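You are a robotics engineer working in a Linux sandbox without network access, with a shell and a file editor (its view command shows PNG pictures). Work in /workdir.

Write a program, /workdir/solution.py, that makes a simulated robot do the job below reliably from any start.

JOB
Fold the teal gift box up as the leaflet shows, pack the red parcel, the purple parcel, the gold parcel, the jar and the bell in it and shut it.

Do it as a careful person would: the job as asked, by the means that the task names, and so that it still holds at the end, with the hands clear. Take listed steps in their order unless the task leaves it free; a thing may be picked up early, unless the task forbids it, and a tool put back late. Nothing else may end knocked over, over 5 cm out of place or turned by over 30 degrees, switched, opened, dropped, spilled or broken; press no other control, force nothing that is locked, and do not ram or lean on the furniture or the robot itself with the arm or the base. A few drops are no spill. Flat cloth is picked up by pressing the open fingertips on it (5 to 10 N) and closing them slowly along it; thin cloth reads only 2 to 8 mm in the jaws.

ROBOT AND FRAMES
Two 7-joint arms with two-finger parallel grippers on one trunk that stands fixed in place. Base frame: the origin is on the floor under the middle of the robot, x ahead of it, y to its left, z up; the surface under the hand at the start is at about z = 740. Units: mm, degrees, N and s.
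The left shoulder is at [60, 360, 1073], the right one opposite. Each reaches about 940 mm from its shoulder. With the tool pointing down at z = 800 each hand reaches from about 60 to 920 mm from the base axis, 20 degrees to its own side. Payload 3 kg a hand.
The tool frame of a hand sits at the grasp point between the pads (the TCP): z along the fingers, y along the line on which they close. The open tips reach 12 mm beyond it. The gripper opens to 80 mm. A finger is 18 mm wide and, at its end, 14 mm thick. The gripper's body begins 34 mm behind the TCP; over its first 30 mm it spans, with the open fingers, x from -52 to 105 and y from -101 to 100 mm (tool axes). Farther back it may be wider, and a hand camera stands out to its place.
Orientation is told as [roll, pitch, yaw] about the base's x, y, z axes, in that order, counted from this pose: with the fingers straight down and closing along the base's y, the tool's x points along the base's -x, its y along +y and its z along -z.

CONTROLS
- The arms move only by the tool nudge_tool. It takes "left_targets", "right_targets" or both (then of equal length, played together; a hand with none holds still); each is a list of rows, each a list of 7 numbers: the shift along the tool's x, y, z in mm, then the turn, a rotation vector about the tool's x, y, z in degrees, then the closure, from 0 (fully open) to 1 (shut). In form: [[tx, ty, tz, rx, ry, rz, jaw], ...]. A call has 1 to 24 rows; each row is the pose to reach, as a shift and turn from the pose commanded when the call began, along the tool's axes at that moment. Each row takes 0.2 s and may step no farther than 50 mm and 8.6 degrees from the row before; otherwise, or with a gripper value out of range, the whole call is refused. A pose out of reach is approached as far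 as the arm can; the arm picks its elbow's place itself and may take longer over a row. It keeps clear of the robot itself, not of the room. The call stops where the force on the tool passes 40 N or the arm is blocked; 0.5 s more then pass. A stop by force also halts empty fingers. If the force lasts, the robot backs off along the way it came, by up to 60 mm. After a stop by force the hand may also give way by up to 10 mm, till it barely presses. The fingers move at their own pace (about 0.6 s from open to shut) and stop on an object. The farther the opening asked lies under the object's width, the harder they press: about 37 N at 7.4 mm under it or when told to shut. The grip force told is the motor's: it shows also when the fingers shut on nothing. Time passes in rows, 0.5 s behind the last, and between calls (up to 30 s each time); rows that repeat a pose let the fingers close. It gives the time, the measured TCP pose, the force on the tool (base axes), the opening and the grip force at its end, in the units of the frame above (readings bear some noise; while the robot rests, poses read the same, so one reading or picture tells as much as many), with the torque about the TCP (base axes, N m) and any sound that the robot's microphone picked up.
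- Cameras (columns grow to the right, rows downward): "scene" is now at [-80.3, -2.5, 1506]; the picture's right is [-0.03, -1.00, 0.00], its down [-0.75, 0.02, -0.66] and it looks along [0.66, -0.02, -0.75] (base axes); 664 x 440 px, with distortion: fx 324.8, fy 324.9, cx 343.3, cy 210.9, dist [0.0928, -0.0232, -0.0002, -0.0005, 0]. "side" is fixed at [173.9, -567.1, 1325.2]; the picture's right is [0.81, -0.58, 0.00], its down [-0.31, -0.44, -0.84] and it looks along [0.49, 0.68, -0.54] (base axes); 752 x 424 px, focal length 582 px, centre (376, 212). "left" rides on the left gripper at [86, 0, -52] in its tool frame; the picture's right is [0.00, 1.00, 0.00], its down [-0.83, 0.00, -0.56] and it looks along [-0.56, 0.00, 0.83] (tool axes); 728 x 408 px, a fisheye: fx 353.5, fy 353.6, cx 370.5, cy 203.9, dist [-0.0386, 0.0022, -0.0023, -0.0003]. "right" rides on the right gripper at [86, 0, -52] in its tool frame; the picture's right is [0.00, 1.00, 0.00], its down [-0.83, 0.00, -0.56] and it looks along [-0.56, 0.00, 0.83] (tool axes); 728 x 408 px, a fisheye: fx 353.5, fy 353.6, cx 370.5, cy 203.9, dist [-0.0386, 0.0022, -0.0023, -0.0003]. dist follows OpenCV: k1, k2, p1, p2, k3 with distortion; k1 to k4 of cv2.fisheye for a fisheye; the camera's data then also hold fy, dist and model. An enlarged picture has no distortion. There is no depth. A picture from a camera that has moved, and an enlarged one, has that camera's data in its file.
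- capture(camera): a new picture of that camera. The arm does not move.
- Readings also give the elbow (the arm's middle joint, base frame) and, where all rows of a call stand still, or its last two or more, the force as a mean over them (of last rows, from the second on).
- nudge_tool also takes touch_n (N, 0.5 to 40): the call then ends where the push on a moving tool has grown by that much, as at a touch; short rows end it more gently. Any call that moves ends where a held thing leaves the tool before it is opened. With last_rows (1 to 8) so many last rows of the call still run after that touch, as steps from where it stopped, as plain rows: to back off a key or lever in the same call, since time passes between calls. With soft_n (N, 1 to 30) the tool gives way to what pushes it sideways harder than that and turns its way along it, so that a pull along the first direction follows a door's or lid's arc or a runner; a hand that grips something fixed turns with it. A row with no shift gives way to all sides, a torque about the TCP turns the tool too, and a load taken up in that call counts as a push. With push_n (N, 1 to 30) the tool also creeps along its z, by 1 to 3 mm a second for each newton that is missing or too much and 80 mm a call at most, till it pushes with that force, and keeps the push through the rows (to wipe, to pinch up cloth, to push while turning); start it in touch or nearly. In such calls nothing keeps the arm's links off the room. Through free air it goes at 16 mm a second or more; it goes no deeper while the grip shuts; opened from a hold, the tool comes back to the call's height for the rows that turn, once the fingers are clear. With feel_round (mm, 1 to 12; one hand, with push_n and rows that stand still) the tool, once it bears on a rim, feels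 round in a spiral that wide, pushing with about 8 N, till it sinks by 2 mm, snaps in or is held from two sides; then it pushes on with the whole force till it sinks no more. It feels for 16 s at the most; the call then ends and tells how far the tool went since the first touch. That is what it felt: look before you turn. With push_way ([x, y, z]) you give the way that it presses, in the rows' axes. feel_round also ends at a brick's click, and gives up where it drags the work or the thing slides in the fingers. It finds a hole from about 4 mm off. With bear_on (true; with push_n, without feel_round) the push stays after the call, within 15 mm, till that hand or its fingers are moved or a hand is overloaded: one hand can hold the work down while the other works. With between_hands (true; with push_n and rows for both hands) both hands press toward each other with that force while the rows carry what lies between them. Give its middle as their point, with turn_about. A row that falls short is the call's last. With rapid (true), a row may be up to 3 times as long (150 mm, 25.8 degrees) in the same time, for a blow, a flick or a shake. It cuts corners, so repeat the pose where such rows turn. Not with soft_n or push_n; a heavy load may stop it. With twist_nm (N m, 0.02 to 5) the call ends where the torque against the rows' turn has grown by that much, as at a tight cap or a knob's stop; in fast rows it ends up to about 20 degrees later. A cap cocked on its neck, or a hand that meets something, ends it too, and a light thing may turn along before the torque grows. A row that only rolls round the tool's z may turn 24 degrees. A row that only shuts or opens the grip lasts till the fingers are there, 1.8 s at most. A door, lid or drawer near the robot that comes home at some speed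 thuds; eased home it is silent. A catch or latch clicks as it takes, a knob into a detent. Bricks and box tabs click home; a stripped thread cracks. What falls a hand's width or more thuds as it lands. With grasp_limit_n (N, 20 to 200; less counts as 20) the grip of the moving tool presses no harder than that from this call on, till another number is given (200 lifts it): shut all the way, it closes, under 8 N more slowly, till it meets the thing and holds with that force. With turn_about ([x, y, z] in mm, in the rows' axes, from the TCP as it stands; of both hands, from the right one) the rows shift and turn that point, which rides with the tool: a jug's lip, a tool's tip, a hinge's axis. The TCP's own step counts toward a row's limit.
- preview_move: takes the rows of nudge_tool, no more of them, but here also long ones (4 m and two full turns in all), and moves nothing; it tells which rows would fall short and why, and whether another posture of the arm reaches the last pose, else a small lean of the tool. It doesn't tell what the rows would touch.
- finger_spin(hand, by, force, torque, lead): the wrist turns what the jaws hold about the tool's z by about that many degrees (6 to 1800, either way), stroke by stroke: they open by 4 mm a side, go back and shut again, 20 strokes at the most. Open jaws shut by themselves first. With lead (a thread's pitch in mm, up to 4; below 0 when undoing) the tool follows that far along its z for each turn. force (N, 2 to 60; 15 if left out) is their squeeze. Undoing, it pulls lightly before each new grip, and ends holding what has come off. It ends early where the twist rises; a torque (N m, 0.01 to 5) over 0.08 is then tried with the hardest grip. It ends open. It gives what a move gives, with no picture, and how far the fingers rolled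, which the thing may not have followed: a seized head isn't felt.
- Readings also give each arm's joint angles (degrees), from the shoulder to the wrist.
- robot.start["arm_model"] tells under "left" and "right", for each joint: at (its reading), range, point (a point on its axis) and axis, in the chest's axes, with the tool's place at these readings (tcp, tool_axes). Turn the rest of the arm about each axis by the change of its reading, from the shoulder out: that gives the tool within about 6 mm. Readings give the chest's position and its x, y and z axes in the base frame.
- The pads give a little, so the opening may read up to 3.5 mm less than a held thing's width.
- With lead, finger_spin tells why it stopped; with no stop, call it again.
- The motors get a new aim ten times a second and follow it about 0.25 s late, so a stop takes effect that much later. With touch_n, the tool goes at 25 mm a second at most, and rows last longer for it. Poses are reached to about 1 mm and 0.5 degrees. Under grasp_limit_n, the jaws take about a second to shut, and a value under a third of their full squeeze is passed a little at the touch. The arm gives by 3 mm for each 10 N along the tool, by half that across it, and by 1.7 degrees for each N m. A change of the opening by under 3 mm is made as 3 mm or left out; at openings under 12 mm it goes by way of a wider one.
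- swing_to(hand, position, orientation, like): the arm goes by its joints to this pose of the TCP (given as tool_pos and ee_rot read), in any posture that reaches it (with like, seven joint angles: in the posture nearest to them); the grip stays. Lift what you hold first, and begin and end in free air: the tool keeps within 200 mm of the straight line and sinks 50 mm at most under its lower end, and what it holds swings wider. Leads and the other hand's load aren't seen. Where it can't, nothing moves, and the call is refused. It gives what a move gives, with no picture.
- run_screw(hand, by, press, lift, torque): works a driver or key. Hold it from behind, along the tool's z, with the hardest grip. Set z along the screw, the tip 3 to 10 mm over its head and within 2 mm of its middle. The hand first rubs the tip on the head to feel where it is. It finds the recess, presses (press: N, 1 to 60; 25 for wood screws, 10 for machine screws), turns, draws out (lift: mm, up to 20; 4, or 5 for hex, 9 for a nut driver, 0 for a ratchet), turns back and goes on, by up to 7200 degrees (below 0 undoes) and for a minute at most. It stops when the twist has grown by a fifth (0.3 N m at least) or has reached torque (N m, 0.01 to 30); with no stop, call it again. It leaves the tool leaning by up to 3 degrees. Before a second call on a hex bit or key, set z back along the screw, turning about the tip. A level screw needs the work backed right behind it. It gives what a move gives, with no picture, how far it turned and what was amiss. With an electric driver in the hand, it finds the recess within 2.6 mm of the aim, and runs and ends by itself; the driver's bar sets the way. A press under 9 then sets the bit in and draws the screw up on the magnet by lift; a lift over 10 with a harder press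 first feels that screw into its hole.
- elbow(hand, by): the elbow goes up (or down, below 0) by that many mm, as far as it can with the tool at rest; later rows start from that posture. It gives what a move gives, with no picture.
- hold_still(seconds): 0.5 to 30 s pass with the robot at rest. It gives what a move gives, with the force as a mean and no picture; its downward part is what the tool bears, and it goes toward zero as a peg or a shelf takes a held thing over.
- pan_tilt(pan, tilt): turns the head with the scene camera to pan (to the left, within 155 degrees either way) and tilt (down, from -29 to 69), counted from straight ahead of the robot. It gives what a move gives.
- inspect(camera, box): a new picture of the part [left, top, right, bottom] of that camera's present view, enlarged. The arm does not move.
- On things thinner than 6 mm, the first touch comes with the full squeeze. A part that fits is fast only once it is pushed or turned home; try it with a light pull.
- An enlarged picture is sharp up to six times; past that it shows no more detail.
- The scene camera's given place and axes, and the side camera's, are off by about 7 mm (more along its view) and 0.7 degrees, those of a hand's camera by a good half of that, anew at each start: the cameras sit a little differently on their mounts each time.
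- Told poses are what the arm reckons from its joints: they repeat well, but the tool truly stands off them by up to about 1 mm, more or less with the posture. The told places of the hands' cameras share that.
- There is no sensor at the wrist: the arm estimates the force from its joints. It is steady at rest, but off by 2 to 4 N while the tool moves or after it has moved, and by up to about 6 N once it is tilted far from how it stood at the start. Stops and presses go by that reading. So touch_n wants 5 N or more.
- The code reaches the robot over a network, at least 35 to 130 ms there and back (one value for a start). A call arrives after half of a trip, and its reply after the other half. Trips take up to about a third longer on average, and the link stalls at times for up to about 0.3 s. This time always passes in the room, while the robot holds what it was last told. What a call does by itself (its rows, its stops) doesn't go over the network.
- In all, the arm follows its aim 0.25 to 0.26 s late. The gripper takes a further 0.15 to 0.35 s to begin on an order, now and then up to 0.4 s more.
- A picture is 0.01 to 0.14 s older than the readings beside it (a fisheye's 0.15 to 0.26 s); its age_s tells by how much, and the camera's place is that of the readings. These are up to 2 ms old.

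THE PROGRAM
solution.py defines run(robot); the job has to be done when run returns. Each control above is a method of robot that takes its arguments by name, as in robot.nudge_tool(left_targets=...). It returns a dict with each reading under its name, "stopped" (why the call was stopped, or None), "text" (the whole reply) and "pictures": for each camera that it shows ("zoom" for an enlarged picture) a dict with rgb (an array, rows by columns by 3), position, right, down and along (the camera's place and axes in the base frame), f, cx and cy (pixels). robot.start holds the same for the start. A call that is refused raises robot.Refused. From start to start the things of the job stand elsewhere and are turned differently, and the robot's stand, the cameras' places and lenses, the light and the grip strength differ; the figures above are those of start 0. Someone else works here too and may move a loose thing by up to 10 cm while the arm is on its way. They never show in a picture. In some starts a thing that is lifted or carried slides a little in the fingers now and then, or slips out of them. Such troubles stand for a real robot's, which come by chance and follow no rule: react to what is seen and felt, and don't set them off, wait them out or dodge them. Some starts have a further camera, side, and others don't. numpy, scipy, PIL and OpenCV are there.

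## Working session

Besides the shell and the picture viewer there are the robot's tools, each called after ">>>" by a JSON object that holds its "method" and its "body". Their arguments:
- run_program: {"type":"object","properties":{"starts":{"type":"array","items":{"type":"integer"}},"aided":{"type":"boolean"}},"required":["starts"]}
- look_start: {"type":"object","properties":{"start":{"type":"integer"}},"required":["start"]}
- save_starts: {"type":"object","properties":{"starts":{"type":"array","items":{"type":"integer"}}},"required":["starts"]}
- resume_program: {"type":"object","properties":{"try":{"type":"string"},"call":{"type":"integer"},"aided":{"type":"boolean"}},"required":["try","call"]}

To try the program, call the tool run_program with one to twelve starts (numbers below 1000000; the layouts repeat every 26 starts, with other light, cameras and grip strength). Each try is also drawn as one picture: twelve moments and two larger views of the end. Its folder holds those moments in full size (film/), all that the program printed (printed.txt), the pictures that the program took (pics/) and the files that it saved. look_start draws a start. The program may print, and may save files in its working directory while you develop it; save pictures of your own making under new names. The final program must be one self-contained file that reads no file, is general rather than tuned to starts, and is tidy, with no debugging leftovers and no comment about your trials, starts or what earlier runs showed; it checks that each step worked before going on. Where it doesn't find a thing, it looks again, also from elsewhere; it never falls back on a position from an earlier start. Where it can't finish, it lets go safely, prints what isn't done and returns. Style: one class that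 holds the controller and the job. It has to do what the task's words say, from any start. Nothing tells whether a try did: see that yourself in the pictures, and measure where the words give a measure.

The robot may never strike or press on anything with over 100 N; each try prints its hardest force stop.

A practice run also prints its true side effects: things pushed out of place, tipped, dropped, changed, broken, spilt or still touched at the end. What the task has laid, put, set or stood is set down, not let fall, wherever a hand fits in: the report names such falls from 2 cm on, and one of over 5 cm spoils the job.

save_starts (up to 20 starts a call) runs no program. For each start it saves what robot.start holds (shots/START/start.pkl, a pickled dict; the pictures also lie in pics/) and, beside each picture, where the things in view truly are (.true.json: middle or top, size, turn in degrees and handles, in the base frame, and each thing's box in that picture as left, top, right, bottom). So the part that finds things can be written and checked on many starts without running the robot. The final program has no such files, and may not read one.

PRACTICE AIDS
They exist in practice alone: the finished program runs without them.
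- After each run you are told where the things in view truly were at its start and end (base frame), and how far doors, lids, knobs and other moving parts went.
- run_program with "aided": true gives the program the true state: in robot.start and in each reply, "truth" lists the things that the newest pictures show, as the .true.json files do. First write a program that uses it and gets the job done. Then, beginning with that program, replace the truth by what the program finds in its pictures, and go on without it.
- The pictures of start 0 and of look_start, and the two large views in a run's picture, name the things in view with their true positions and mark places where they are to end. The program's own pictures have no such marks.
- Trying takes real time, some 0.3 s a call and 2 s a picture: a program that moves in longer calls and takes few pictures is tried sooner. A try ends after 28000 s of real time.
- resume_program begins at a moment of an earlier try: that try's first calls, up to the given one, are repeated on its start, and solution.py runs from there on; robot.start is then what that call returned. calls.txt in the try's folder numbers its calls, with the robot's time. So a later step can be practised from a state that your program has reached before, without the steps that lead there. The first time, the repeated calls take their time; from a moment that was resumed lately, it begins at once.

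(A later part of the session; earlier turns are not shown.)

```bash
cd /workdir; for d in runs/106_*; do echo $d; grep -h EXP $d/log.txt | cut -c5-170; done
```

```text
runs/106_start14
strength 30.7
red B 46.0 48.2/9 48.2/9 48.2/8 48.2/8 48.2/9 48.2/8 48.4/8 48.4/8 48.4/8 48.2/8 48.4/8 48.4/8 
red C 46.0 48.0/12 48.2/9 48.0/12 48.2/10 48.0/12 48.2/9 48.0/12 48.2/9 48.0/12 48.2/9 48.0/11 48.2/9 
red D 46.0 48.2/9 48.4/8 48.4/8 48.4/8 48.4/7 48.4/8 48.4/8 48.4/8 48.4/8 48.4/8 48.4/8 48.4/8 
red A 46.0 48.4/8 48.4/8 48.4/7 48.4/8 48.4/7 48.2/8 48.4/8 48.4/8 48.2/8 48.2/8 48.2/7 48.2/7 
pur C 46.0 48.2/10 48.0/12 48.2/9 48.0/12 48.2/9 48.0/12 48.2/9 48.0/12 48.2/9 48.0/12 48.2/9 48.0/12 
pur D 46.0 48.2/9 48.2/8 48.4/8 48.4/8 48.4/8 48.4/8 48.4/7 48.4/8 48.4/7 48.4/7 48.4/8 48.4/9 
pur B 46.0 48.4/8 48.4/8 48.4/8 48.4/8 48.2/8 48.2/8 48.4/8 48.2/8 48.4/8 48.4/8 48.4/8 48.4/8 
pur A 46.0 48.4/7 48.2/8 48.2/7 48.2/8 48.2/8 48.4/8 48.4/8 48.2/8 48.4/8 48.4/7 48.2/7 48.4/8 
gol D 46.0 48.2/8 48.2/9 48.4/8 48.4/8 48.4/9 48.4/8 48.4/7 48.4/8 48.2/7 48.2/8 48.2/8 48.4/8 
gol B 46.0 48.4/8 48.2/8 48.4/8 48.4/8 48.4/8 48.4/8 48.4/8 48.2/8 48.2/8 48.2/8 48.2/8 48.4/7 
gol C 46.0 48.0/12 48.2/10 48.2/9 48.2/9 48.2/10 48.2/9 48.2/9 48.0/12 48.2/10 48.2/9 48.0/12 48.2/10 
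gol A 46.0 48.2/8 48.2/8 48.2/8 48.4/8 48.4/8 48.4/8 48.4/8 48.4/8 48.2/8 48.2/8 48.2/8 48.2/8 
runs/106_start15
strength 31.5
red B 46.1 48.2/11 48.2/11 48.2/12 48.2/11 48.2/12 48.2/12 48.2/12 48.2/12 48.2/12 48.2/12 48.2/11 48.2/11 
red C 46.1 48.2/11 48.2/11 48.2/11 47.9/14 48.2/11 48.2/10 47.9/14 47.9/14 47.9/14 47.9/14 47.9/13 47.9/13 
red D 46.1 48.2/11 48.2/11 48.2/12 48.2/12 48.2/11 48.2/11 48.2/12 48.2/11 48.2/12 48.2/12 48.2/11 48.2/12 
red A 46.1 48.2/12 48.2/11 48.2/12 48.2/12 48.2/12 48.2/11 48.2/11 48.2/11 48.2/11 48.2/12 48.2/12 48.2/12 
pur C 46.1 48.2/11 48.2/11 48.2/11 48.2/10 48.2/10 47.9/11 47.9/12 47.9/11 47.9/12 47.9/11 47.9/13 47.9/12 
pur D 46.1 48.2/9 48.2/8 48.2/8 48.2/8 48.2/9 48.2/8 48.2/8 48.2/8 48.2/8 48.2/8 48.2/8 48.2/8 
pur B 46.1 47.9/11 48.2/9 48.2/8 48.2/8 48.2/8 48.2/8 48.2/8 48.2/8 48.2/8 48.2/8 48.2/8 48.2/8 
pur A 46.1 48.2/8 48.2/8 48.2/8 48.2/8 48.2/9 48.2/8 48.2/8 48.2/8 48.2/9 48.2/8 48.2/8 48.2/8 
gol D 46.1 48.2/11 48.2/12 48.2/12 48.2/12 48.2/12 48.2/12 48.2/12 48.2/12 48.2/12 48.2/11 48.2/12 48.2/11 
gol B 46.1 48.2/11 48.2/11 48.2/11 48.2/11 48.2/12 48.2/12 48.2/12 48.2/11 48.2/12 48.2/12 48.2/12 48.2/12 
gol C 46.1 48.2/10 47.9/12 47.9/10 48.2/10 48.2/9 47.9/12 47.9/11 47.9/10 47.9/11 47.9/11 47.9/12 47.9/10 
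gol A 46.1 47.9/9 47.9/8 48.2/8 48.2/8 48.2/8 48.2/8 48.2/8 48.2/8 48.2/8 47.9/8 48.2/9 48.2/8 
runs/106_start2000
strength 32.5
red B 46.1 48.1/13 48.1/13 48.1/13 48.1/13 47.3/14 47.7/11 47.7/9 47.5/13 47.5/12 47.3/13 47.5/11 47.5/13 
red C 46.1 47.7/11 47.1/14 47.1/12 47.3/11 47.3/10 47.3/10 47.3/10 45.8/42 46.5/0 BROKEN
pur C 46.6 46.9/0! BROKEN
gol D 46.6 47.9/12 47.9/13 46.7/14 46.9/0 BROKEN
runs/106_start21
strength 30.2
red B 46.0 47.5/9 47.4/9 47.3/12 47.3/12 47.3/9 47.3/9 47.3/8 47.2/11 46.9/7 46.7/8 46.7/8 46.7/8 
red C 46.0 47.0/5 46.4/3 46.0/0 BROKEN
pur C 46.0 47.4/9 47.3/10 47.5/8 47.4/9 47.2/8 47.2/8 47.2/11 47.3/11 47.3/10 47.2/12 47.3/10 47.3/12 
pur D 46.0 47.2/11 47.3/11 47.2/12 47.2/12 47.2/13 47.3/11 47.4/10 47.2/8 47.4/9 47.2/8 47.3/11 47.2/11 
pur B 46.0 47.2/12 47.4/9 47.5/8 47.5/8 47.4/9 47.2/12 47.2/12 47.2/12 47.4/9 47.2/12 47.4/9 47.2/11 
pur A 46.0 47.2/12 47.4/8 47.0/8 47.0/10 47.0/10 47.0/9 47.0/8 47.0/8 47.0/9 47.0/9 47.0/8 47.0/9 
gol D 46.0 47.8/13 47.4/13 47.4/12 47.4/13 47.2/8 47.3/11 47.2/11 47.2/12 47.4/10 47.2/12 47.2/11 47.0/13 
gol B 46.0 47.5/8 47.4/9 47.2/12 47.2/12 47.4/9 47.4/9 47.2/12 47.4/9 47.2/12 47.2/11 47.4/9 47.2/11 
gol C 46.0 47.2/10 47.3/9 47.3/10 47.3/10 47.2/11 47.3/10 47.2/12 47.3/9 47.2/12 47.3/8 47.2/12 47.3/9 
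gol A 46.0 47.4/9 47.3/10 47.3/8 47.3/9 47.3/9 47.0/11 47.3/9 47.0/12 47.3/9 47.3/9 47.0/11 47.0/11 
runs/106_start7
strength 23.7
red B 45.7 47.0/12 47.3/9 47.3/11 47.3/11 47.3/10 47.3/8 47.3/10 47.3/9 47.3/11 47.3/8 47.3/11 47.3/11 
red C 45.7 47.0/12 47.0/12 47.0/11 47.0/10 47.0/12 47.0/10 46.1/6 46.1/0 BROKEN
pur C 45.7 45.8/0 BROKEN
gol D 45.7 47.6/19 48.4/16 47.8/17 48.1/17 48.4/18 48.1/17 48.4/19 48.1/18 48.4/18 47.8/13 48.1/17 47.0/10 
gol B 45.7 47.3/10 47.6/10 47.3/10 47.3/9 47.6/9 47.6/8 47.3/11 47.3/9 47.3/12 47.3/9 47.3/9 47.3/9 
gol C 45.7 46.7/18 46.1/1 BROKEN
runs/106_start8
strength 34.1
red B 46.2 48.0/12 48.0/12 48.0/13 48.0/12 47.5/14 47.8/12 47.8/12 47.8/11 47.8/11 47.8/13 47.8/12 47.8/12 
red C 46.2 47.5/14 47.5/10 47.3/11 47.3/9 47.3/11 46.8/6 46.3/1 46.6/2 46.8/0 BROKEN
pur C 46.2 41.3/21! BROKEN
gol D 46.2 47.8/14 47.5/15 47.5/12 47.5/11 47.5/13 47.5/10 47.3/9 47.5/11 47.5/12 47.5/11 47.5/9 47.5/10 
gol B 46.2 47.5/12 47.5/11 47.5/13 47.5/10 47.5/12 47.5/11 47.5/11 47.5/10 47.5/12 47.5/10 47.5/11 47.5/12 
gol C 46.2 47.5/13 47.5/10 47.5/12 47.5/12 46.8/16 47.5/6 47.0/4 46.6/0 BROKEN
```

```bash
cd /workdir; cat src/f_find.py src/f_place.py
```

```text
    # ------------------------------------------------------------------ finding the box

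    def views(self):
        """The box enlarged by the head camera, and seen by the hands that are near it."""
        views = [self.take('scene', np.vstack(self.panels(self.place)))]
        return views + [self.take(HAND[hand]) for hand in HAND if np.linalg.norm(
            self.aim[hand][0] - vec(*self.place[:2], TABLE)) < 480]

    def find_blank(self):
        """Search the whole table for the flat blank."""
        self.overview = self.balance('scene')
        teal = self.sample(self.overview, self.overview['teal'], GRID)[..., 1] > 0.33
        teal = cv2.morphologyEx(np.uint8(teal), cv2.MORPH_OPEN, np.ones((5, 5), np.uint8))
        check(teal.sum() * CELL ** 2 > 8000, 'the box is not in sight')
        self.place = np.median(GRID[teal > 0], 0) * (1, 1, 0)
        self.place = self.search_box(self.overview, *(self.around(90, range(yaw, yaw + 90, 15))
                                                      for yaw in (-135, -45, 45, 135)))

    def around(self, distance, turns):
        shifts = range(-distance, distance + 1, 30)
        return [self.place + (x, y, yaw) for x in shifts for y in shifts for yaw in turns]

    def match_box(self, views, creases):
        """Fit the place, then each crease within its range; tells the share of edges found."""
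        self.fit(views, [], (16, 12, 8, 5), ignored=creases)
        for name, (low, high) in creases.items():
            def support(angle):
                frames = self.frames(self.place, {**self.angle, name: angle})
                gaps = np.concatenate([self.offsets(view, *self.edges(view, frames)[1:], 3)
                                       for view in views])
                return np.nansum(1 - (gaps / 3) ** 2) - abs(angle - self.angle[name]) / 20

            self.angle[name] = max(np.linspace(low, high, int((high - low) / 4) + 1), key=support)
        found, expected = self.fit(views, list(creases), (5, 4, 3, 3))
        return found / max(expected, 100)

    def distance(self, place):
        """How far the box is from a place, a degree counting as 3 mm."""
        return np.linalg.norm((self.place - place) * (1, 1, 3))

    def look(self, creases=None):
        """Measure the box's place and some creases anew; tells how far the box has moved."""
        before, angle = self.place, dict(self.angle)
        fits = [(self.match_box(self.views(), creases or {}), self.place, self.angle)]
        if fits[0][0] < 0.45:
            self.place, self.angle, self.overview = before, angle, self.take('scene')
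            self.place = self.search_box(self.overview, self.around(120, range(-36, 37, 12)))
            if self.distance(fits[0][1]) > 12:
                fits.append((self.match_box(self.views(), creases or {}), self.place, self.angle))
        share, self.place, self.angle = max(fits, key=lambda fit: fit[0])
        check(share > 0.15, 'the box is not seen well')
        return self.distance(before)

    def confirm(self):
        """Look once more, just before a touch, that the box is still where it was measured."""
        before = self.place
        check(self.look() < 9, 'the box has been moved')
        self.place = before

    def shift_box(self, along):
        self.place = self.place + along * vec(cos(self.place[2]), sin(self.place[2]), 0)

    def station(self, ways, swivel=0):
        """Bring hands to rest at waypoints, and set their elbows."""
        self.move({hand: [waypoint] * 2 for hand, waypoint in ways.items()})
        for hand in ways:
            self.set_elbow(hand, swivel)

    def hover(self, ways, creases=None, swivel=0):
        """Bring hands to waypoints over the box, and measure it from there."""
        self.station(ways, swivel)
        check(self.look(creases) < 35, 'the box has been moved')

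    @staticmethod
    def reachable(hand, point):
        """The nearest point at which that hand can point down with ease."""
        way = point[:2] - SHOULDER[hand]
        return vec(*SHOULDER[hand] + unit(way) * np.clip(np.linalg.norm(way), 350, 750), point[2])

    def calibrate(self):
        """Find the flat blank, and from its edges how the three cameras sit on their mounts."""
        self.park(*HAND)
        self.find_blank()
        middle = np.vstack(self.panels(self.place)).mean(0) + 260 * Z
        views = self.views()[:1]
        self.go(-1, *[(self.reachable(-1, middle), tool(20, 20), 80)] * 2)
        views.append(self.balance('left'))
        self.move({hand: [(self.reachable(hand, middle + shift), tool(yaw, lean), 80)] * 2
                   for hand, shift, yaw, lean in ((-1, vec(45, 130, 0), -110, 0),
                                                  (1, vec(-30, -270, 0), 80, -8))})
        views += [self.take('left'), self.balance('right')]
        for error in self.mount.values():
            error[:] = 0
        self.fit(views, [], (24, 18, 12, 8, 6, 4, 3, 3), mounts=True)
        for view in views:
            gaps = self.offsets(view, *self.edges(view, self.frames(self.place, self.angle))[1:], 3)
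            check((abs(gaps) < 1.5).mean() > 0.38, 'the views of the box disagree')
        check(all(abs(error / (22, 22, 40, 2.5, 2.5, 2.5)).max() < 1
                  for error in self.mount.values()), 'the box has moved meanwhile')

    # ------------------------------------------------------------------ placing the box

    @staticmethod
    def laid_at(zone, places):
        """Points of the box frame as they lie in the room, at each place."""
        return np.array([zone @ turn(Z, yaw).T + vec(x, y, TABLE) for x, y, yaw in places])

    def crowding(self, zone, places, margin=14):
        """How far each other thing comes within a margin of a zone of the box, at each place."""
        points = self.laid_at(zone, places)
        return {name: np.maximum(margin - self.gap(name, points).min(1), 0)
                for name in self.things if name not in [*BOX, *self.packed]}

    @staticmethod
    def stretch(hand, u, v, places):
        """How far a point of the box is from a shoulder, at each place."""
        x, y, yaw = np.transpose(places)
        return np.hypot(x + u * cos(yaw) - v * sin(yaw) - SHOULDER[hand][0],
                        y + u * sin(yaw) + v * cos(yaw) - SHOULDER[hand][1])

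    def handiest(self, grips, *places, v=0):
        """Of some pairs of hand and u, the first that is in easy reach at all these places."""
        return min(grips, key=lambda grip: beyond(self.stretch(*grip, v, places), 335, 765).max())

    def best_place(self, zone, depth, ideal, reach, yaws=(-90,)):
        """The place that suits a stage best; the box's own one, if that is nearly as good."""
        xs = self.edge + np.arange(depth[0], depth[1] + 1, 5)
        places = np.array([self.place] + [(x, y, yaw) for x in xs for y in range(0, 440, 8)
                                          for yaw in yaws])
        cost = (8 * (beyond(places[:, 0] - self.edge, *depth) + beyond(places[:, 2], -94, -86))
                + 0.3 * np.linalg.norm(places[:, :2] - ideal, axis=1))
        for point, span in reach.items():
            cost += 8 * beyond(self.stretch(*point, places), *span)
        for name, crowding in self.crowding(zone, places).items():
            cost += 10 * np.minimum(crowding, IN_THE_WAY if name in PRESENTS else np.inf)
        best = places[cost.argmin()]
        return self.place if cost[0] < cost.min() + 45 or self.distance(best) < 14 else best

    def path_to(self, goal, hand, side):
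        """Places from the box's own to a goal, bowed so as to keep clear of other things."""
        count = int(max(abs(goal[2] - self.place[2]) / 6, self.distance(goal) / 25)) + 2
        share = np.linspace(0, 1, count + 1)[1:, None]
        zone = self.rim[1][self.rim[3]]

        def cost(path):
            own, other = (self.stretch(arm, side * SIDE_U, 0, path) for arm in (hand, -hand))
            cramp = np.maximum(330 - own, 0) + 8 * np.maximum(250 - other, 0)
            brush = sum(self.crowding(zone, path, 20).values())
            overhang = np.maximum(self.edge + 50 - path[:, 0], 0)
            detour = abs(np.diff([self.place, *path], axis=0))
            return (5 * brush + cramp + overhang).sum() + 0.1 * detour.sum()

        line = self.place + (goal - self.place) * share
        return min((line + sin(180 * share ** late) * (dx, dy, 0) for late in (1, 2)
                    for dx in range(-120, 61, 30) for dy in range(-60, 91, 30)), key=cost)

    def drag(self, hand, side, goal):
        """Hold the blank by a raised side and take it to a place."""
        def pose(out, height, opening):
            return self.at(vec(side * (SIDE_U + out), 0, height), tool(90 * hand), opening)

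        angle = self.hover_side(hand, side)
        check(angle > 36, f'the {SIDE[side]} lies too flat')
        middle = SIDE_HEIGHT * cos(angle) / 2 - 4
        self.go(hand, pose(middle, 55, 64))
        self.confirm()
        self.go(hand, pose(middle, 36, 64), pose(middle, 14, 64))
        self.go(hand, *[pose(middle * share, height, 0) for share, height in (
            (0.8, 14), (0.6, 14), (0.4, 17), (0.2, 21), (0, 25), (0, 28))])
        check(1.2 < self.opening(hand) < 7, 'the side is not in the grip')
        waypoints = []
        for self.place in self.path_to(goal, hand, side):
            waypoints.append(pose(0, 31, 0))
        self.go(hand, *waypoints, pose(0, 27, 0), pose(0, 25, 0), step=25, holding=True)
        self.go(hand, pose(0, 25, 40), pose(0, 25, 40), pose(0, 100, 40))
        self.shift_box(-5 * side * (angle < 75))

    def at_front(self, hand, height, opening):
        return self.at(vec(60 * hand, FRONT_V + 3.4, height), tool(90 + 90 * hand, -8), opening)

    def take_tray(self, hand, height):
        """Grip the tray by its locked front wall, with the fingertips at a height."""
        opening = 21 if self.packed else 30
        self.hover({hand: self.at_front(hand, 110, opening)})
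        self.go(hand, self.at_front(hand, 55, opening))
        self.confirm()
        self.go(hand, self.at_front(hand, height + 2, opening),
                *[self.at_front(hand, height, 0)] * 3)
        check(7 < self.opening(hand) < 12, 'the front wall is not in the grip')

    def slide(self, hand, goal):
        """Hold the tray by its front wall and take it to a place."""
        self.take_tray(hand, 26)
        self.place = goal
        self.go(hand, self.at_front(hand, 27, 0), self.at_front(hand, 26, 0),
                step=16, swing=3, holding=True)
        self.go(hand, *[self.at_front(hand, height, 21) for height in (25.5, 25.5, 25.5, 85)])

    def settle(self, stage):
        """See where everything stands now, and make the box lie well for a stage."""
        movable = list(PRESENTS)
        for _ in range(9):
            self.park(*HAND)
            sides = {side: name for side, name in SIDE.items() if self.angle[name] > 36}
            self.look({name: (36, 84) for name in sides.values() if self.angle[name] < 80})
            self.search_presents()
            goal = self.best_place(**stage)
            crowding = self.crowding(stage['zone'], [goal])
            name = next((name for name in movable if crowding.get(name, 0) > IN_THE_WAY), None)
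            if not sides or (goal is self.place and not name):
                return
            if name:
                movable.remove(name)
                self.set_aside(name, *self.fetch(name), stage['zone'], goal)
            elif self.clicks:
                hand, _ = self.handiest([(1, 60), (-1, -60)], self.place, goal, v=FRONT_V)
                self.slide(hand, goal)
            else:
                grips = [(way * side, side * SIDE_U) for way in (1, -1) for side in sides]
                hand, u = self.handiest(grips, self.place, goal)
                self.drag(hand, np.sign(u), goal)
        check(False, 'the box does not stay in its place')
```

```bash
cd /workdir; cat src/g_sides.py src/h_front.py
```

```text
    # ------------------------------------------------------------------ the sides

    def rock(self, hand, side):
        """Give a flat side its first bend: squeeze it from edge to base and tip the hand."""
        def pose(height, span, tip, opening=None):
            return self.at(vec(side * (SIDE_U - 10), 0, height),
                           turn(V, -side * tip) @ tool(90 * hand),
                           opening or span, -side * U, span / 2 + PAD)

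        def tip_height(reach):
            position, axes, _ = self.measured(hand)
            return position[2] + TIP * axes[2, 2] + reach * abs(axes[2, 1]) - TABLE

        self.go(hand, pose(30, 51, -2))
        self.confirm()
        self.go(hand, *[pose(height, 51, -2) for height in (12, 7, 5, 3.5, 2, 0, -2)])
        touch = tip_height(51 / 2 + PAD)
        check(1 < touch < 6.5, 'the fingers do not rest on the blank')
        pressed = touch - 24 / np.clip(self.reading(hand, 'wrist_force')[2] / (touch + 2), 1.8, 3)
        self.go(hand, *[pose(touch + 0.3, span, -2, order)
                        for span, order in ((51, 51), (47.5, 44), (44, 44))])
        self.go(hand, pose(pressed, 44, -2), pose(pressed, 44, -2, 40.8), step=4)
        order = 40.8
        while self.squeeze(hand) < 14 and order > 35:
            order -= 3.2
            self.go(hand, pose(pressed, 44, -2, order))
        check(self.squeeze(hand) > 7, "the side's edge is not between the fingers")
        self.floor[hand] = tip_height(-self.opening(hand) / 2)
        self.go(hand, pose(pressed, self.opening(hand) + 1, 31, order), swing=2.5)
        span, held = self.opening(hand), self.squeeze(hand) > 3
        self.wait(2)
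        self.go(hand, pose(touch, span, 31, order), pose(touch + 2, span + 4, 31, 54),
                pose(touch + 2, 54, 31), pose(touch + 8, 54, 0))
        self.shift_box(-8 * side)
        check(held, "the side's edge has slipped off the finger")

    def prise(self, hand, side):
        """Pinch a slightly bent side by its edge and turn it up."""
        ahead = max(self.angle[SIDE[side]] - 17, 0)

        def pose(out, height, tip, span, opening, share=1.0, reach=0.5):
            bend = turn(V, -side * ahead * share)
            return self.at(side * SIDE_U * U + bend @ vec(side * out, 0, height),
                           bend @ turn(V, -side * tip) @ tool(90 * hand),
                           opening, side * U, span * reach)

        low = self.floor[hand] + 2.2
        self.go(hand, pose(58, low + 30, -10, 54, 54))
        self.confirm()
        self.go(hand, pose(58, low + 10, -10, 54, 54), pose(56, low + 5, -10, 44, 28),
                *[pose(out, low + up, -10, 28, 28)
                  for out, up in ((54, 2), (51, 0.5), (47, 0), (43, 0), (40, 0))])
        self.go(hand, *[pose(40, low, -10, span, 0) for span in (26, 23, 22, 20)])
        self.go(hand, *[pose(out, low + up, tip, span, 0, 1 - up / 30) for out, up, tip, span in (
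            (40, 4, -10, 16), (40, 9, -10, 13), (40, 15, -10, 10), (38, 21, -8, 8), (36, 26, -4, 6),
            (33, 30, 0, 6))], holding=True)
        check(self.opening(hand) > 1, 'the side has slipped out')
        tip = np.clip((self.opening(hand) - 2.6) * 11, 0, 40)
        self.go(hand, pose(18, 41, tip, 5, 0, 0), step=4, swing=4, holding=True)
        self.wait(1)
        self.go(hand, pose(16, 42, tip, 0, 64, 0), pose(20, 44, tip / 2, 0, 64, 0),
                pose(22, 46, 0, 0, 64, 0))
        self.shift_box(18 * side)
        self.angle[SIDE[side]] = 58

    def hover_side(self, hand, side):
        """Bring a hand over a side; tells the side's angle."""
        name = SIDE[side]
        self.hover({hand: self.at(vec(side * 135, 0, 105), tool(90 * hand), 54)},
                   {name: (0, max(self.angle[name] + 10, 72))}, SWIVEL)
        return self.angle[name]

    def lift_side(self, side):
        """Bend a side up far enough to be held; the first one is bent where the blank lies."""
        self.settle(SIDING)
        hand = min((side, -side), key=lambda hand: beyond(
            self.stretch(hand, side * vec(10, SIDE_U), 0, self.place), 350, 785).max())
        rocked = False
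        for _ in range(6):
            angle = self.hover_side(hand, side)
            if angle > 38:
                return
            if angle > (9 if rocked else 17):
                rocked = False
                self.attempt(self.prise, hand, side)
            else:
                rocked = self.attempt(self.rock, hand, side)
        check(False, f'the {SIDE[side]} does not come up')

    def hold_down(self, hand, u, v, opening=50, depth=7):
        """Press the blank on the table with both fingertips."""
        def pose(height):
            return self.at(vec(u, v, height), tool(90 + 90 * hand, -10), opening, hand * U, 8)

        self.go(hand, pose(100), pose(55))
        self.confirm()
        self.go(hand, *map(pose, (25, 9, 5, 3, 3 - depth / 2, 3 - depth)))
        sunk = self.measured(hand)[0][2] - self.aim[hand][0][2]
        check(3 < sunk < 14, 'the hand does not rest on the base')
        self.confirm()

    def sideways(self, side, v):
        """Tool axes for work on a side, leant where it is near the shoulder or far from it."""
        inner, outer = self.stretch(side, side * vec(105, 204), v, self.place)
        lean = np.interp(min(inner, outer), (240, 315), (-30, 0))
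        return turn(U, lean + np.interp(inner, (775, 835), (0, 15))) @ tool(90)

    def push_side(self, side, top, dwell):
        """Push a raised side over with the back of the shut fingers, so that it stays upright."""
        def pose(angle, out=0):
            bite = 2 + max(angle - 135, 0) / 10 - out
            length = SIDE_HEIGHT - 9 * (angle >= 90)
            across = length * cos(angle) + 1.5 * sin(angle) - bite * sin(max(angle, 90))
            height = 1.5 + length * sin(angle) - 1.5 * cos(angle) + bite * cos(max(angle, 90))
            point = vec(side * (SIDE_U + across), -20 + 60 * axes[1, 2], height - 9 * (angle < 90))
            return self.at(point, axes, 0, -side * U, 13 if angle < 90 else 10)

        axes = self.sideways(side, -100)
        start, end = min(self.angle[SIDE[side]], 84), min(top, 136)
        self.go(side, raised(pose(start, 16), 70), pose(start, 16), pose(start, 5),
                *map(pose, np.linspace(start, end, int(end - start) // 8 + 2)))
        if top > 141:
            self.go(side, *map(pose, np.linspace(141, top, 4)))
        self.wait(dwell)
        self.go(side, *[pose(angle) for angle in (140, 120, 102) if angle < top], pose(92, 3),
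                pose(90, 14), raised(pose(90, 14), 70))
        self.angle[SIDE[side]] = 90

    def fold_ear(self, side, end, top=160):
        """Sweep an ear round with one finger and squeeze it against the side with the other."""
        def pose(angle, opening, out=0, wall=87):
            outward = vec(side * sin(wall), 0, -cos(wall))
            along = end * V * cos(angle) - outward * sin(angle)
            normal = outward * cos(angle) + end * V * sin(angle)
            length = 43 if angle < 90 else 34 + max(angle - 120, 0) / 8
            root = side * (SIDE_U + 32 * cos(wall) + 10 * (angle < 90)), end * (EAR_V + 9), 0
            u, v, _ = root + length * along + (1.5 + out) * normal
            return self.at(vec(u, v, 24), self.sideways(side, end * 123),
                           opening, -side * U, opening / 2)

        self.go(side, raised(pose(-60, 56, 9), 70), pose(-60, 56, 9),
                *[pose(angle, 56) for angle in (*range(-48, 13, 12), *range(25, 116, 15))])
        self.go(side, pose(125, 42, wall=88), pose(135, 42, wall=88), pose(145, 28, wall=89),
                pose(top - 5, 28, wall=90), pose(top, 3.2 - 38 * sin(top) / cos(top), wall=90))
        self.wait(1.5)
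        self.go(side, pose(145, 40, wall=88), pose(130, 56), pose(115, 56), pose(100, 56, 2),
                pose(91, 56, 8), raised(pose(91, 56, 8), 60))
        self.angle[f'{HAND[side]} {END[end]} ear'] = 89

    def fold_side(self, side):
        """Stand one side up and turn its ears in, while the other hand holds the blank down."""
        wall = SIDE[side]
        ears = {end: f'{HAND[side]} {END[end]} ear' for end in (-side, side)}

        def hover():
            creases = {wall: (25, 100)}
            if self.angle[wall] > 70:
                creases.update(dict.fromkeys(ears.values(), (-60, 100)))
            self.hover({side: self.at(vec(side * 175, 10, 120), tool(90), 0),
                        -side: self.at(vec(-side * 75, 10, 110), tool(90 - 90 * side, -10), 50)},
                       creases, SWIVEL)

        if self.angle[wall] < 38:
            self.lift_side(side)
        self.settle(SIDING)
        hover()
        check(self.angle[wall] > 36, f'the {wall} lies too flat')
        self.hold_down(-side, -side * 62, 16)
        if self.angle[wall] < 86 and all(self.angle[ear] < 45 for ear in ears.values()):
            self.push_side(side, 158, 8)
        for end, ear in ears.items():
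            if self.angle[ear] < 83:
                self.fold_ear(side, end)
        self.push_side(side, 102, 0.5)
        self.rise(-side, 110)
        hover()
        check(self.angle[wall] > 82 and all(self.angle[ear] > 82 for ear in ears.values()),
              f'the {wall} or one of its ears has sprung back')

    # ------------------------------------------------------------------ the front wall

    def raise_front(self):
        """Hook a pad's upper ledge under the strip that overhangs the table and swing it up."""
        axes = turn(U, 22) @ tool(180, -14)

        def ledge(v, height, up=18):
            return self.at(vec(30, v, height), axes, 80, -V, 40, up)

        def pose(angle, out=0):
            length, up = (87, 18) if angle < 68 else (70, 0)
            return ledge(FRONT_V - length * cos(angle) - (1.5 + out) * sin(angle),
                         1.5 + length * sin(angle) - (1.5 + out) * cos(angle), up)

        self.go(1, ledge(-186, 110), ledge(-186, 20), ledge(-186, -4),
                ledge(-174, -4), ledge(-162, -4))
        self.go(1, *map(pose, (3, 8, 15, 23, 31, 39, 48, 57, 66, 75, 84, 92, 96, 96)))
        self.go(1, pose(84), pose(70), pose(58), pose(48), pose(45, 8), raised(pose(45, 8), 10),
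                ledge(-170, 90), ledge(-185, 125))
        self.angle['front wall'] = 44

    def roll_front(self):
        """Push the front wall up against the ears and the rest of the strip over them."""
        def way(angle):
            return vec(0, -cos(angle), sin(angle))

        def pose(wall, curl, length, tip, back, out=0):
            top = min(90, max(curl / 2, curl - 12))
            point = (vec(30, FRONT_V, 1.5) + 45 * way(wall) + 7 * way(wall + top)
                     + length * way(wall + curl) + (1.5 + out) * way(wall + curl - 90))
            return self.at(point, turn(U, tip) @ tool(180, -14), 37, V, 37 / 2 + back)

        def curled(curl):
            length, tip = (np.interp(curl, (46, 70, 80, 100, 112, 124, 135), values) for values in (
                (35, 36, 27, 27, 28, 31, 36), (5, 12, 16, 16, 12, 6, 0)))
            return pose(90, curl, length, tip, 10 * (curl < 75), -3)

        start = self.angle['front wall'] + 1
        bent = np.clip(self.angle['wall top'] + self.angle['inner wall'], 0, 92)
        self.go(1, raised(pose(start, bent, 34, 5, 10, 28), 55), pose(start, bent, 34, 5, 10, 28),
                pose(start, bent, 34, 5, 10, 5),
                *[pose(wall, bent + 8, 34, 5, 10)
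                  for wall in np.linspace(min(start + 10, 90), 90, 5)])
        self.go(1, *[curled(curl) for curl in (22, 34, 46, 58, 70, 80, 90, 100) if curl > bent + 7])
        self.angle.update({'front wall': 50, 'wall top': 55, 'inner wall': 5})
        curl = 106
        for _ in range(14):
            self.go(1, curled(curl), step=8)
            force = self.reading(1, 'wrist_force')[2]
            if force > 12:
                self.go(1, *[curled(94)] * 4)
            elif curl == 135:
                self.angle.update({'front wall': 89, 'wall top': 90, 'inner wall': 50})
                return
            curl = min(curl + 6 * (force < 24), 135)
        check(False, 'the strip is jammed on an ear')

    def lock_front(self):
        """Squeeze the inner wall against the front wall and press its tabs into their slots."""
        def pose(span, height, opening, tip=0):
            return self.at(vec(30, FRONT_V - 1.5 + span / 2, height), turn(U, tip) @ tool(180),
                           opening)

        self.go(1, pose(37, 21, 37), pose(33, 17, 30), pose(30, 13, 30), pose(30, 10, 30))
        self.go(1, pose(27, 11, 23), pose(24, 11, 23), pose(23, 11, 23))
        self.go(1, pose(20, 12, 0), pose(17, 12, 0), pose(15, 12, 0), pose(13, 12, 0))
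        for cycles in (10, 4, 4):
            for tip in (12, -12) * cycles:
                if self.opening(1) < 9.7:
                    break
                self.go(1, pose(self.opening(1), 14, 0, tip), swing=6)
            self.go(1, pose(10, 12, 6.5), pose(10, 12, 6.5), swing=6)
            for height in (2, -1):
                if self.clicks < 2:
                    self.go(1, pose(10, height, 6.5), step=2)
            if self.clicks >= 2:
                break
            self.go(1, pose(10, 12, 6.5), pose(10, 14, 0, 12), pose(10, 14, 0, -12), swing=6)
        self.go(1, pose(10, 11, 6.5), pose(10, 12, 30), pose(10, 12, 30), pose(10, 90, 30))
        self.angle.update({'front wall': 89.5, 'wall top': 84, 'inner wall': 96})
        check(self.clicks, 'the tabs have not clicked')

    def fold_front(self):
        """Roll the front strip over the ears, while the left hand holds the back of the base."""
        creases = {'front wall': (0, 92)}
        if self.angle['wall top']:
            creases.update({'wall top': (0, 100), 'inner wall': (0, 100)})
        self.settle(FRONTING)
        self.hover({1: self.at(vec(90, -150, 130), tool(180, -14), 80),
                    -1: self.at(vec(-80, 60, 110), tool(0, -10), 80)}, creases, SWIVEL)
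        self.hold_down(-1, -55, 82, 80, 8)
        if self.angle['front wall'] < 30:
            self.raise_front()
            self.look({'front wall': (0, 60)})
            check(self.angle['front wall'] > 30, 'the front wall has not come up')
        self.roll_front()
        self.rise(-1, 100)
        self.go(-1, self.at(vec(-220, 60, 130), tool(0), 80))
        self.lock_front()
```

```bash
cd /workdir; cat src/i_lid.py src/k_shut.py
```

```text
    # ------------------------------------------------------------------ the lid

    @staticmethod
    def lid_frame(wall, slope=None):
        """The lid's hinge, the way along the lid and its inner normal, for a back wall's angle."""
        slope = wall if slope is None else slope
        along = vec(0, cos(slope), sin(slope))
        return (vec(0, BACK_V, 1.5) + (LID_V - BACK_V) * vec(0, cos(wall), sin(wall)), along,
                np.cross(U, along))

    def pinch(self, crease, flat, normal, aside, lean, angle, opening, out):
        """The hand astride a panel that is folded by an angle, leant along the panel's crease."""
        way = flat * cos(angle) + normal * sin(angle)
        z, x = -way * cos(lean) - aside * sin(lean), way * sin(lean) - aside * cos(lean)
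        return self.at(crease + out * way, np.c_[x, np.cross(z, x), z], opening)

    def at_flap(self, wall, angle, opening, out=19):
        hinge, along, normal = self.lid_frame(wall)
        return self.pinch(hinge + (FLAP_V - LID_V) * along - 80 * U, along, normal, -U, 55,
                          angle, opening, out)

    def at_wing(self, side, wall, angle, opening, out=17):
        hinge, along, normal = self.lid_frame(wall)
        return self.pinch(hinge + 93 * along + side * WING_U * U, side * U, normal, along, 22,
                          angle, opening, out)

    def tipped(self, waypoint, angle):
        """A waypoint carried along as the tray is tipped, lifted a little and drawn into reach."""
        pivot, box, _ = self.at(vec(0, FRONT_V - 1.5, 0), np.eye(3), 0, up=TIP)
        tip = box @ turn(U, angle) @ box.T
        shift = vec(min(500 - self.place[0], 0) * angle / 42, 0, 1.5 * min(angle, 14))
        return pivot + tip @ (waypoint[0] - pivot) + shift, tip @ waypoint[1], waypoint[2]

    def raise_back(self):
        """Tip the tray to pinch the flap, and lift the lid by it as the tray sinks."""
        wall, flap = self.angle['back wall'], self.angle['flap']
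        tips = np.linspace(0, max(42 - wall, 0), 11)
        try:
            self.go(1, *[self.tipped(self.at_front(1, 12, 0), tip) for tip in tips], holding=True)
            self.go(-1, *[self.tipped(self.at_flap(wall, flap, opening, out), tips[-1])
                          for opening, out in ((80, 75), (80, 19), (0, 19), (0, 19), (0, 19))])
            check(1.2 < self.opening(-1) < 6, 'the flap is not in the grip')
        except RuntimeError:
            self.back_off(-1)
            if self.opening(1) > 7:
                self.go(1, self.at_front(1, 14, 0), self.at_front(1, 11, 0), step=10, swing=4)
            raise
        self.move({1: [self.tipped(self.at_front(1, 12 - (tip == 0), 0), tip)
                       for tip in tips[::-1]],
                   -1: [self.tipped(self.at_flap(angle, flap, 0), tip)
                        for angle, tip in zip(np.linspace(wall, 62, 11), tips[::-1])]})
        self.angle['back wall'] = 40
        self.sweep(-1, lambda angle: self.at_flap(angle, flap, 0), 62, 94, 3)
        self.sweep(-1, lambda angle: self.at_flap(angle, flap, 0), 94, 59)

    def sweep(self, hand, pose, start, end, dwell=0):
        """Carry a pinched panel through an arc, and let the crease set there."""
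        angles = np.linspace(start, end, int(abs(end - start) / 7.3) + 2)
        self.go(hand, *[pose(angle) for angle in angles[1:]], holding=True)
        check(self.opening(hand) > 1, 'the card has slipped out')
        if dwell:
            self.wait(dwell)

    def fold_wing(self, side, rest):
        """Pinch a wing, fold it over and bring it back to where it stays."""
        def pose(angle, opening=0, out=17):
            return self.at_wing(side, 49, angle, opening, out)

        start = self.angle[f'{HAND[side]} wing']
        self.go(side, raised(pose(start, 70, 80), 55), raised(pose(start, 70, 48), 18),
                raised(pose(start, 70), 6), pose(start, 70), *[pose(start)] * 3)
        check(1.2 < self.opening(side) < 6, 'the wing is not in the grip')
        self.angle[f'{HAND[side]} wing'] = 52
        self.sweep(side, pose, start, 94, 3)
        self.sweep(side, pose, 94, rest)

    def fold_lid(self):
        """Bend the back wall up and fold the flap and both wings; one hand always holds the lid."""
        folds = dict.fromkeys(('flap', 'left wing', 'right wing'), (0, 76))
        self.settle(LIDDING)
        if self.angle['back wall']:
            self.hover({1: self.at_front(1, 110, 30)}, {'back wall': (0, 60), **folds})
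        self.go(-1, self.at(vec(-250, min(150, 650 - self.place[0]), 240), tool(150), 80))
        self.set_elbow(-1)
        self.take_tray(1, 12)
        self.raise_back()
        flap, self.angle['flap'] = self.angle['flap'], 60
        self.sweep(-1, lambda angle: self.at_flap(59, angle, 0), flap, 108, 3)
        self.sweep(-1, lambda angle: self.at_flap(59, angle, 0), 108, 62)
        self.sweep(-1, lambda wall: self.at_flap(wall, 62, 0), 59, 49)
        self.go(1, *[self.at_front(1, height, 40) for height in (11, 11, 85)],
                self.at(vec(220, 0, 170), tool(150, -20), 70))
        self.set_elbow(1)
        self.fold_wing(1, 53)
        self.go(-1, *[self.at_flap(49, 62, 30, out) for out in (19, 19, 60)],
                self.at(vec(-230, 150, 250), tool(60), 70))
        self.set_elbow(-1)
        self.fold_wing(-1, 78)
        self.go(-1, *[self.at_wing(-1, 49, 78, 50, out) for out in (17, 17, 60)],
                self.at(vec(-250, 100, 270), tool(20), 70))
        self.go(1, *[self.at_wing(1, 45, 53, opening, out)
                     for opening, out in ((0, 17), (30, 17), (30, 17), (30, 70))])
        self.hover({1: self.at(vec(150, -40, 170), tool(140), 60)},
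                   {'back wall': (20, 60), **folds})
        check(min(self.angle[name] for name in folds) > 35,
              'the flap or a wing has not stayed folded')

    # ------------------------------------------------------------------ shutting

    def at_corner(self, side, slope, wing, out=0, lift=0):
        """A wing's free edge on the outer pad, with the other fingertip on the lid."""
        pitch = min(25, 170 - slope)
        wall = min(self.angle['back wall'] + (slope - 126) / 2, 90)
        hinge, along, normal = self.lid_frame(wall, slope)
        deep = WING_WIDTH * sin(wing) - 1.5 * cos(wing)
        ledge = 9 * cos(pitch) + 9 * sin(pitch) - 3
        roll = np.degrees(np.arctan2(ledge, 80) + np.arcsin((deep + 1.5) / np.hypot(ledge, 80)))
        edge = WING_U + WING_WIDTH * cos(wing) + 1.5 * sin(wing) + out
        return self.at(hinge + 98 * along + side * edge * U + (deep - lift) * normal,
                       turn(along, -side * roll) @ turn(U, slope - 180 + pitch) @ tool(90),
                       80, side * U, 40, 9)

    def tip_lid(self):
        """Push the lid over with the left hand; the right is a stop in front of the tray."""
        def stop(out, height=30):
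            return self.at(vec(-50, FRONT_V - 1.5 - out, height), turn(U, 22) @ tool(90),
                           80, V, 8.5)

        def push(slope):
            hinge, along, normal = self.lid_frame(min(slope - bend, 90), slope)
            lean = (70 - slope) / 3.5
            up = max(slope, 90 + lean)
            depth = np.interp(slope, (52, 95, 126), (6, 20, 14)) * vec(0, cos(up), sin(up))
            point = hinge + (FLAP_V - LID_V) * along - 1.5 * normal - depth - 75 * U
            return self.at(point, turn(U, lean) @ tool(90), 0, -V, 9)

        bend = np.clip(self.angle['lid'], 0, 46)
        start = min(self.angle['back wall'] + bend, 126) - 7
        self.go(1, stop(25, 100), stop(15))
        self.go(-1, raised(push(start), 75), push(start))
        self.confirm()
        self.go(1, stop(1), step=8)
        self.angle.update({'back wall': 70, 'lid': 30})
        self.go(-1, *map(push, np.linspace(start, 138, int((138 - start) / 6) + 2)))
        self.wait(2)
        self.go(-1, push(132), push(126))
        self.go(1, stop(12), stop(35, 45), self.at(vec(230, -110, 100), tool(100), 80),
                *[self.at(vec(240, 40, 160), tool(90), 80)] * 2)
        away = raised(push(124), 20), raised(push(122), 60)
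        self.angle.update({'back wall': min(126 - bend, 89), 'lid': max(bend, 37)})
        self.look({'lid': (20, 75)})
        check(self.angle['back wall'] + self.angle['lid'] > 118, 'the lid has not come over')
        self.go(1, *[self.at_corner(1, 126, 52, out, lift) for out, lift in CORNER_APPROACH])
        self.go(-1, *away, self.at(vec(-200, 70, 220), tool(60), 80))
        self.set_elbow(-1)
        self.go(-1, *[self.at_corner(-1, 126, 52, out, lift) for out, lift in CORNER_APPROACH])

    def enter_wings(self):
        """Press both wings in and lower the lid till they stand between the sides."""
        def both(*poses):
            self.move({side: [self.at_corner(side, *pose) for pose in poses] for side in HAND})

        both((126, 52, 0), (126, 58, -1), (126, 66, -1.5), (126, 74, -2), (126, 82, -2),
             (127, 89, -3))
        self.shift_box(2.5)
        both(*[(slope, 89, -4.5) for slope in range(127, 149, 3)], (148, 89, 4), (148, 89, 13),
             (150, 89, 24), (154, 89, 24), (157, 89, 24))
        self.go(1, self.at_corner(1, 156, 89, 24, 10), *[self.at_corner(1, 156, 89, 50, 60)] * 2)
        self.angle.update({'back wall': 90, 'lid': 66, 'left wing': 87, 'right wing': 87})

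    def tuck_flap(self):
        """Bend the flap in behind the front wall and press the lid home."""
        def stop(out, height=42):
            lean = np.interp(self.stretch(-1, 15, 85, self.place), (630, 680), (-37, -28))
            return self.at(vec(15, BACK_V + 1.5 + out, height), turn(U, lean) @ tool(-90),
                           80, -V, 8.5)

        def tuck(slope, flap, bite=0, lift=0, roll=11):
            hinge, along, _ = self.lid_frame(90, slope)
            point = hinge + (FLAP_V - LID_V) * along + vec(
                25, 26 * cos(flap) + 1.5 * sin(flap) + bite,
                26 * sin(flap) - 1.5 * cos(flap) + lift)
            return self.at(point, turn(U, roll) @ tool(180, -6), 50, -V, 25)

        def home(roll, height):
            return self.at(vec(25, FRONT_V, height), turn(U, roll) @ tool(180, -6), 80, -V, 40)

        def aside(waypoint):
            return (waypoint[0] - 110 * turn(Z, self.place[2]) @ U, *waypoint[1:])

        def pressed(*poses):
            self.move({-1: [stop(-0.6 * pose[2]) for pose in poses],
                       1: [tuck(*pose) for pose in poses]})

        leave = self.at_corner(-1, 156, 89, 24, 10), self.at_corner(-1, 156, 89, 60, 60)
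        self.look({'lid': (55, 75)})
        self.go(1, self.at(vec(150, -40, 180), tool(150), 50))
        self.set_elbow(1)
        self.go(1, *[
            tuck(157, 217, bite, lift, 6) for bite, lift in ((-8, 70), (-8, 25), (-7, 6), (-6, 0))])
        self.go(-1, *leave, self.at(vec(-190, 130, 140), tool(0, -10), 80))
        self.set_elbow(-1, SWIVEL)
        self.go(-1, aside(stop(15, 70)), stop(12, 50), stop(1))
        pressed((157, 217, 0, 0, 7), (157, 226, 1, 0, 8), (157, 235, 2, 0, 9), (157, 245, 3, 0, 10),
                (157.5, 255, 4), (158, 262, 5), (159, 268, 5))
        pressed((162, 268, 5), (164, 268, 5), (166, 268, 4.5), (167.5, 268, 4))
        self.move({-1: [stop(-2)] * 3, 1: [(*tuck(167.5, 268, 4)[:2], 80)] * 3})
        self.go(-1, stop(8), aside(stop(12, 80)), self.at(vec(-220, 60, 150), tool(-10), 80))
        self.go(1, *[home(9 - 4 * step, 51 + step) for step in range(5)])
        self.wait(3)
        self.go(1, home(-7, 60), home(-5, 70), home(0, 110),
                self.at(vec(170, -110, 130), tool(140), 80))
        self.angle.update({'back wall': 88, 'lid': 92, 'flap': 88})

    def lid_is_shut(self):
        """Measure the lid, starting from each of the ways in which it may stand."""
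        self.station({1: self.at(vec(150, -130, 140), tool(130), 80),
                      -1: self.at(vec(-190, 100, 280), tool(60), 80)})
        self.overview = self.take('scene')
        noted, guesses = self.place, self.around(90, range(-24, 25, 12))
        views, fits = self.views(), []
        for wall, lid, flap, wing in LID_STANCES:
            self.angle = stance = {**self.angle, 'back wall': wall, 'lid': lid, 'flap': flap,
                                   'left wing': wing, 'right wing': wing}
            for self.place in (noted, self.search_box(self.overview, guesses)):
                self.angle = dict(stance)
                self.match_box(views, {'lid': (lid - 16, lid + 16),
                                       'back wall': (wall - 8, wall + 8)})
                fits.append((sum(self.support.values()), self.place, self.angle))
        _, self.place, self.angle = max(fits, key=lambda fit: fit[0])
        self.confirm()
        return self.angle['back wall'] + self.angle['lid'] > 174

    def shut(self):
        if not self.lid_is_shut() and self.angle['back wall'] < 70:
            self.settle(SHUTTING)
        if not self.lid_is_shut():
            self.tip_lid()
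            self.enter_wings()
            self.tuck_flap()
            check(self.lid_is_shut(), 'the lid stands open')
```

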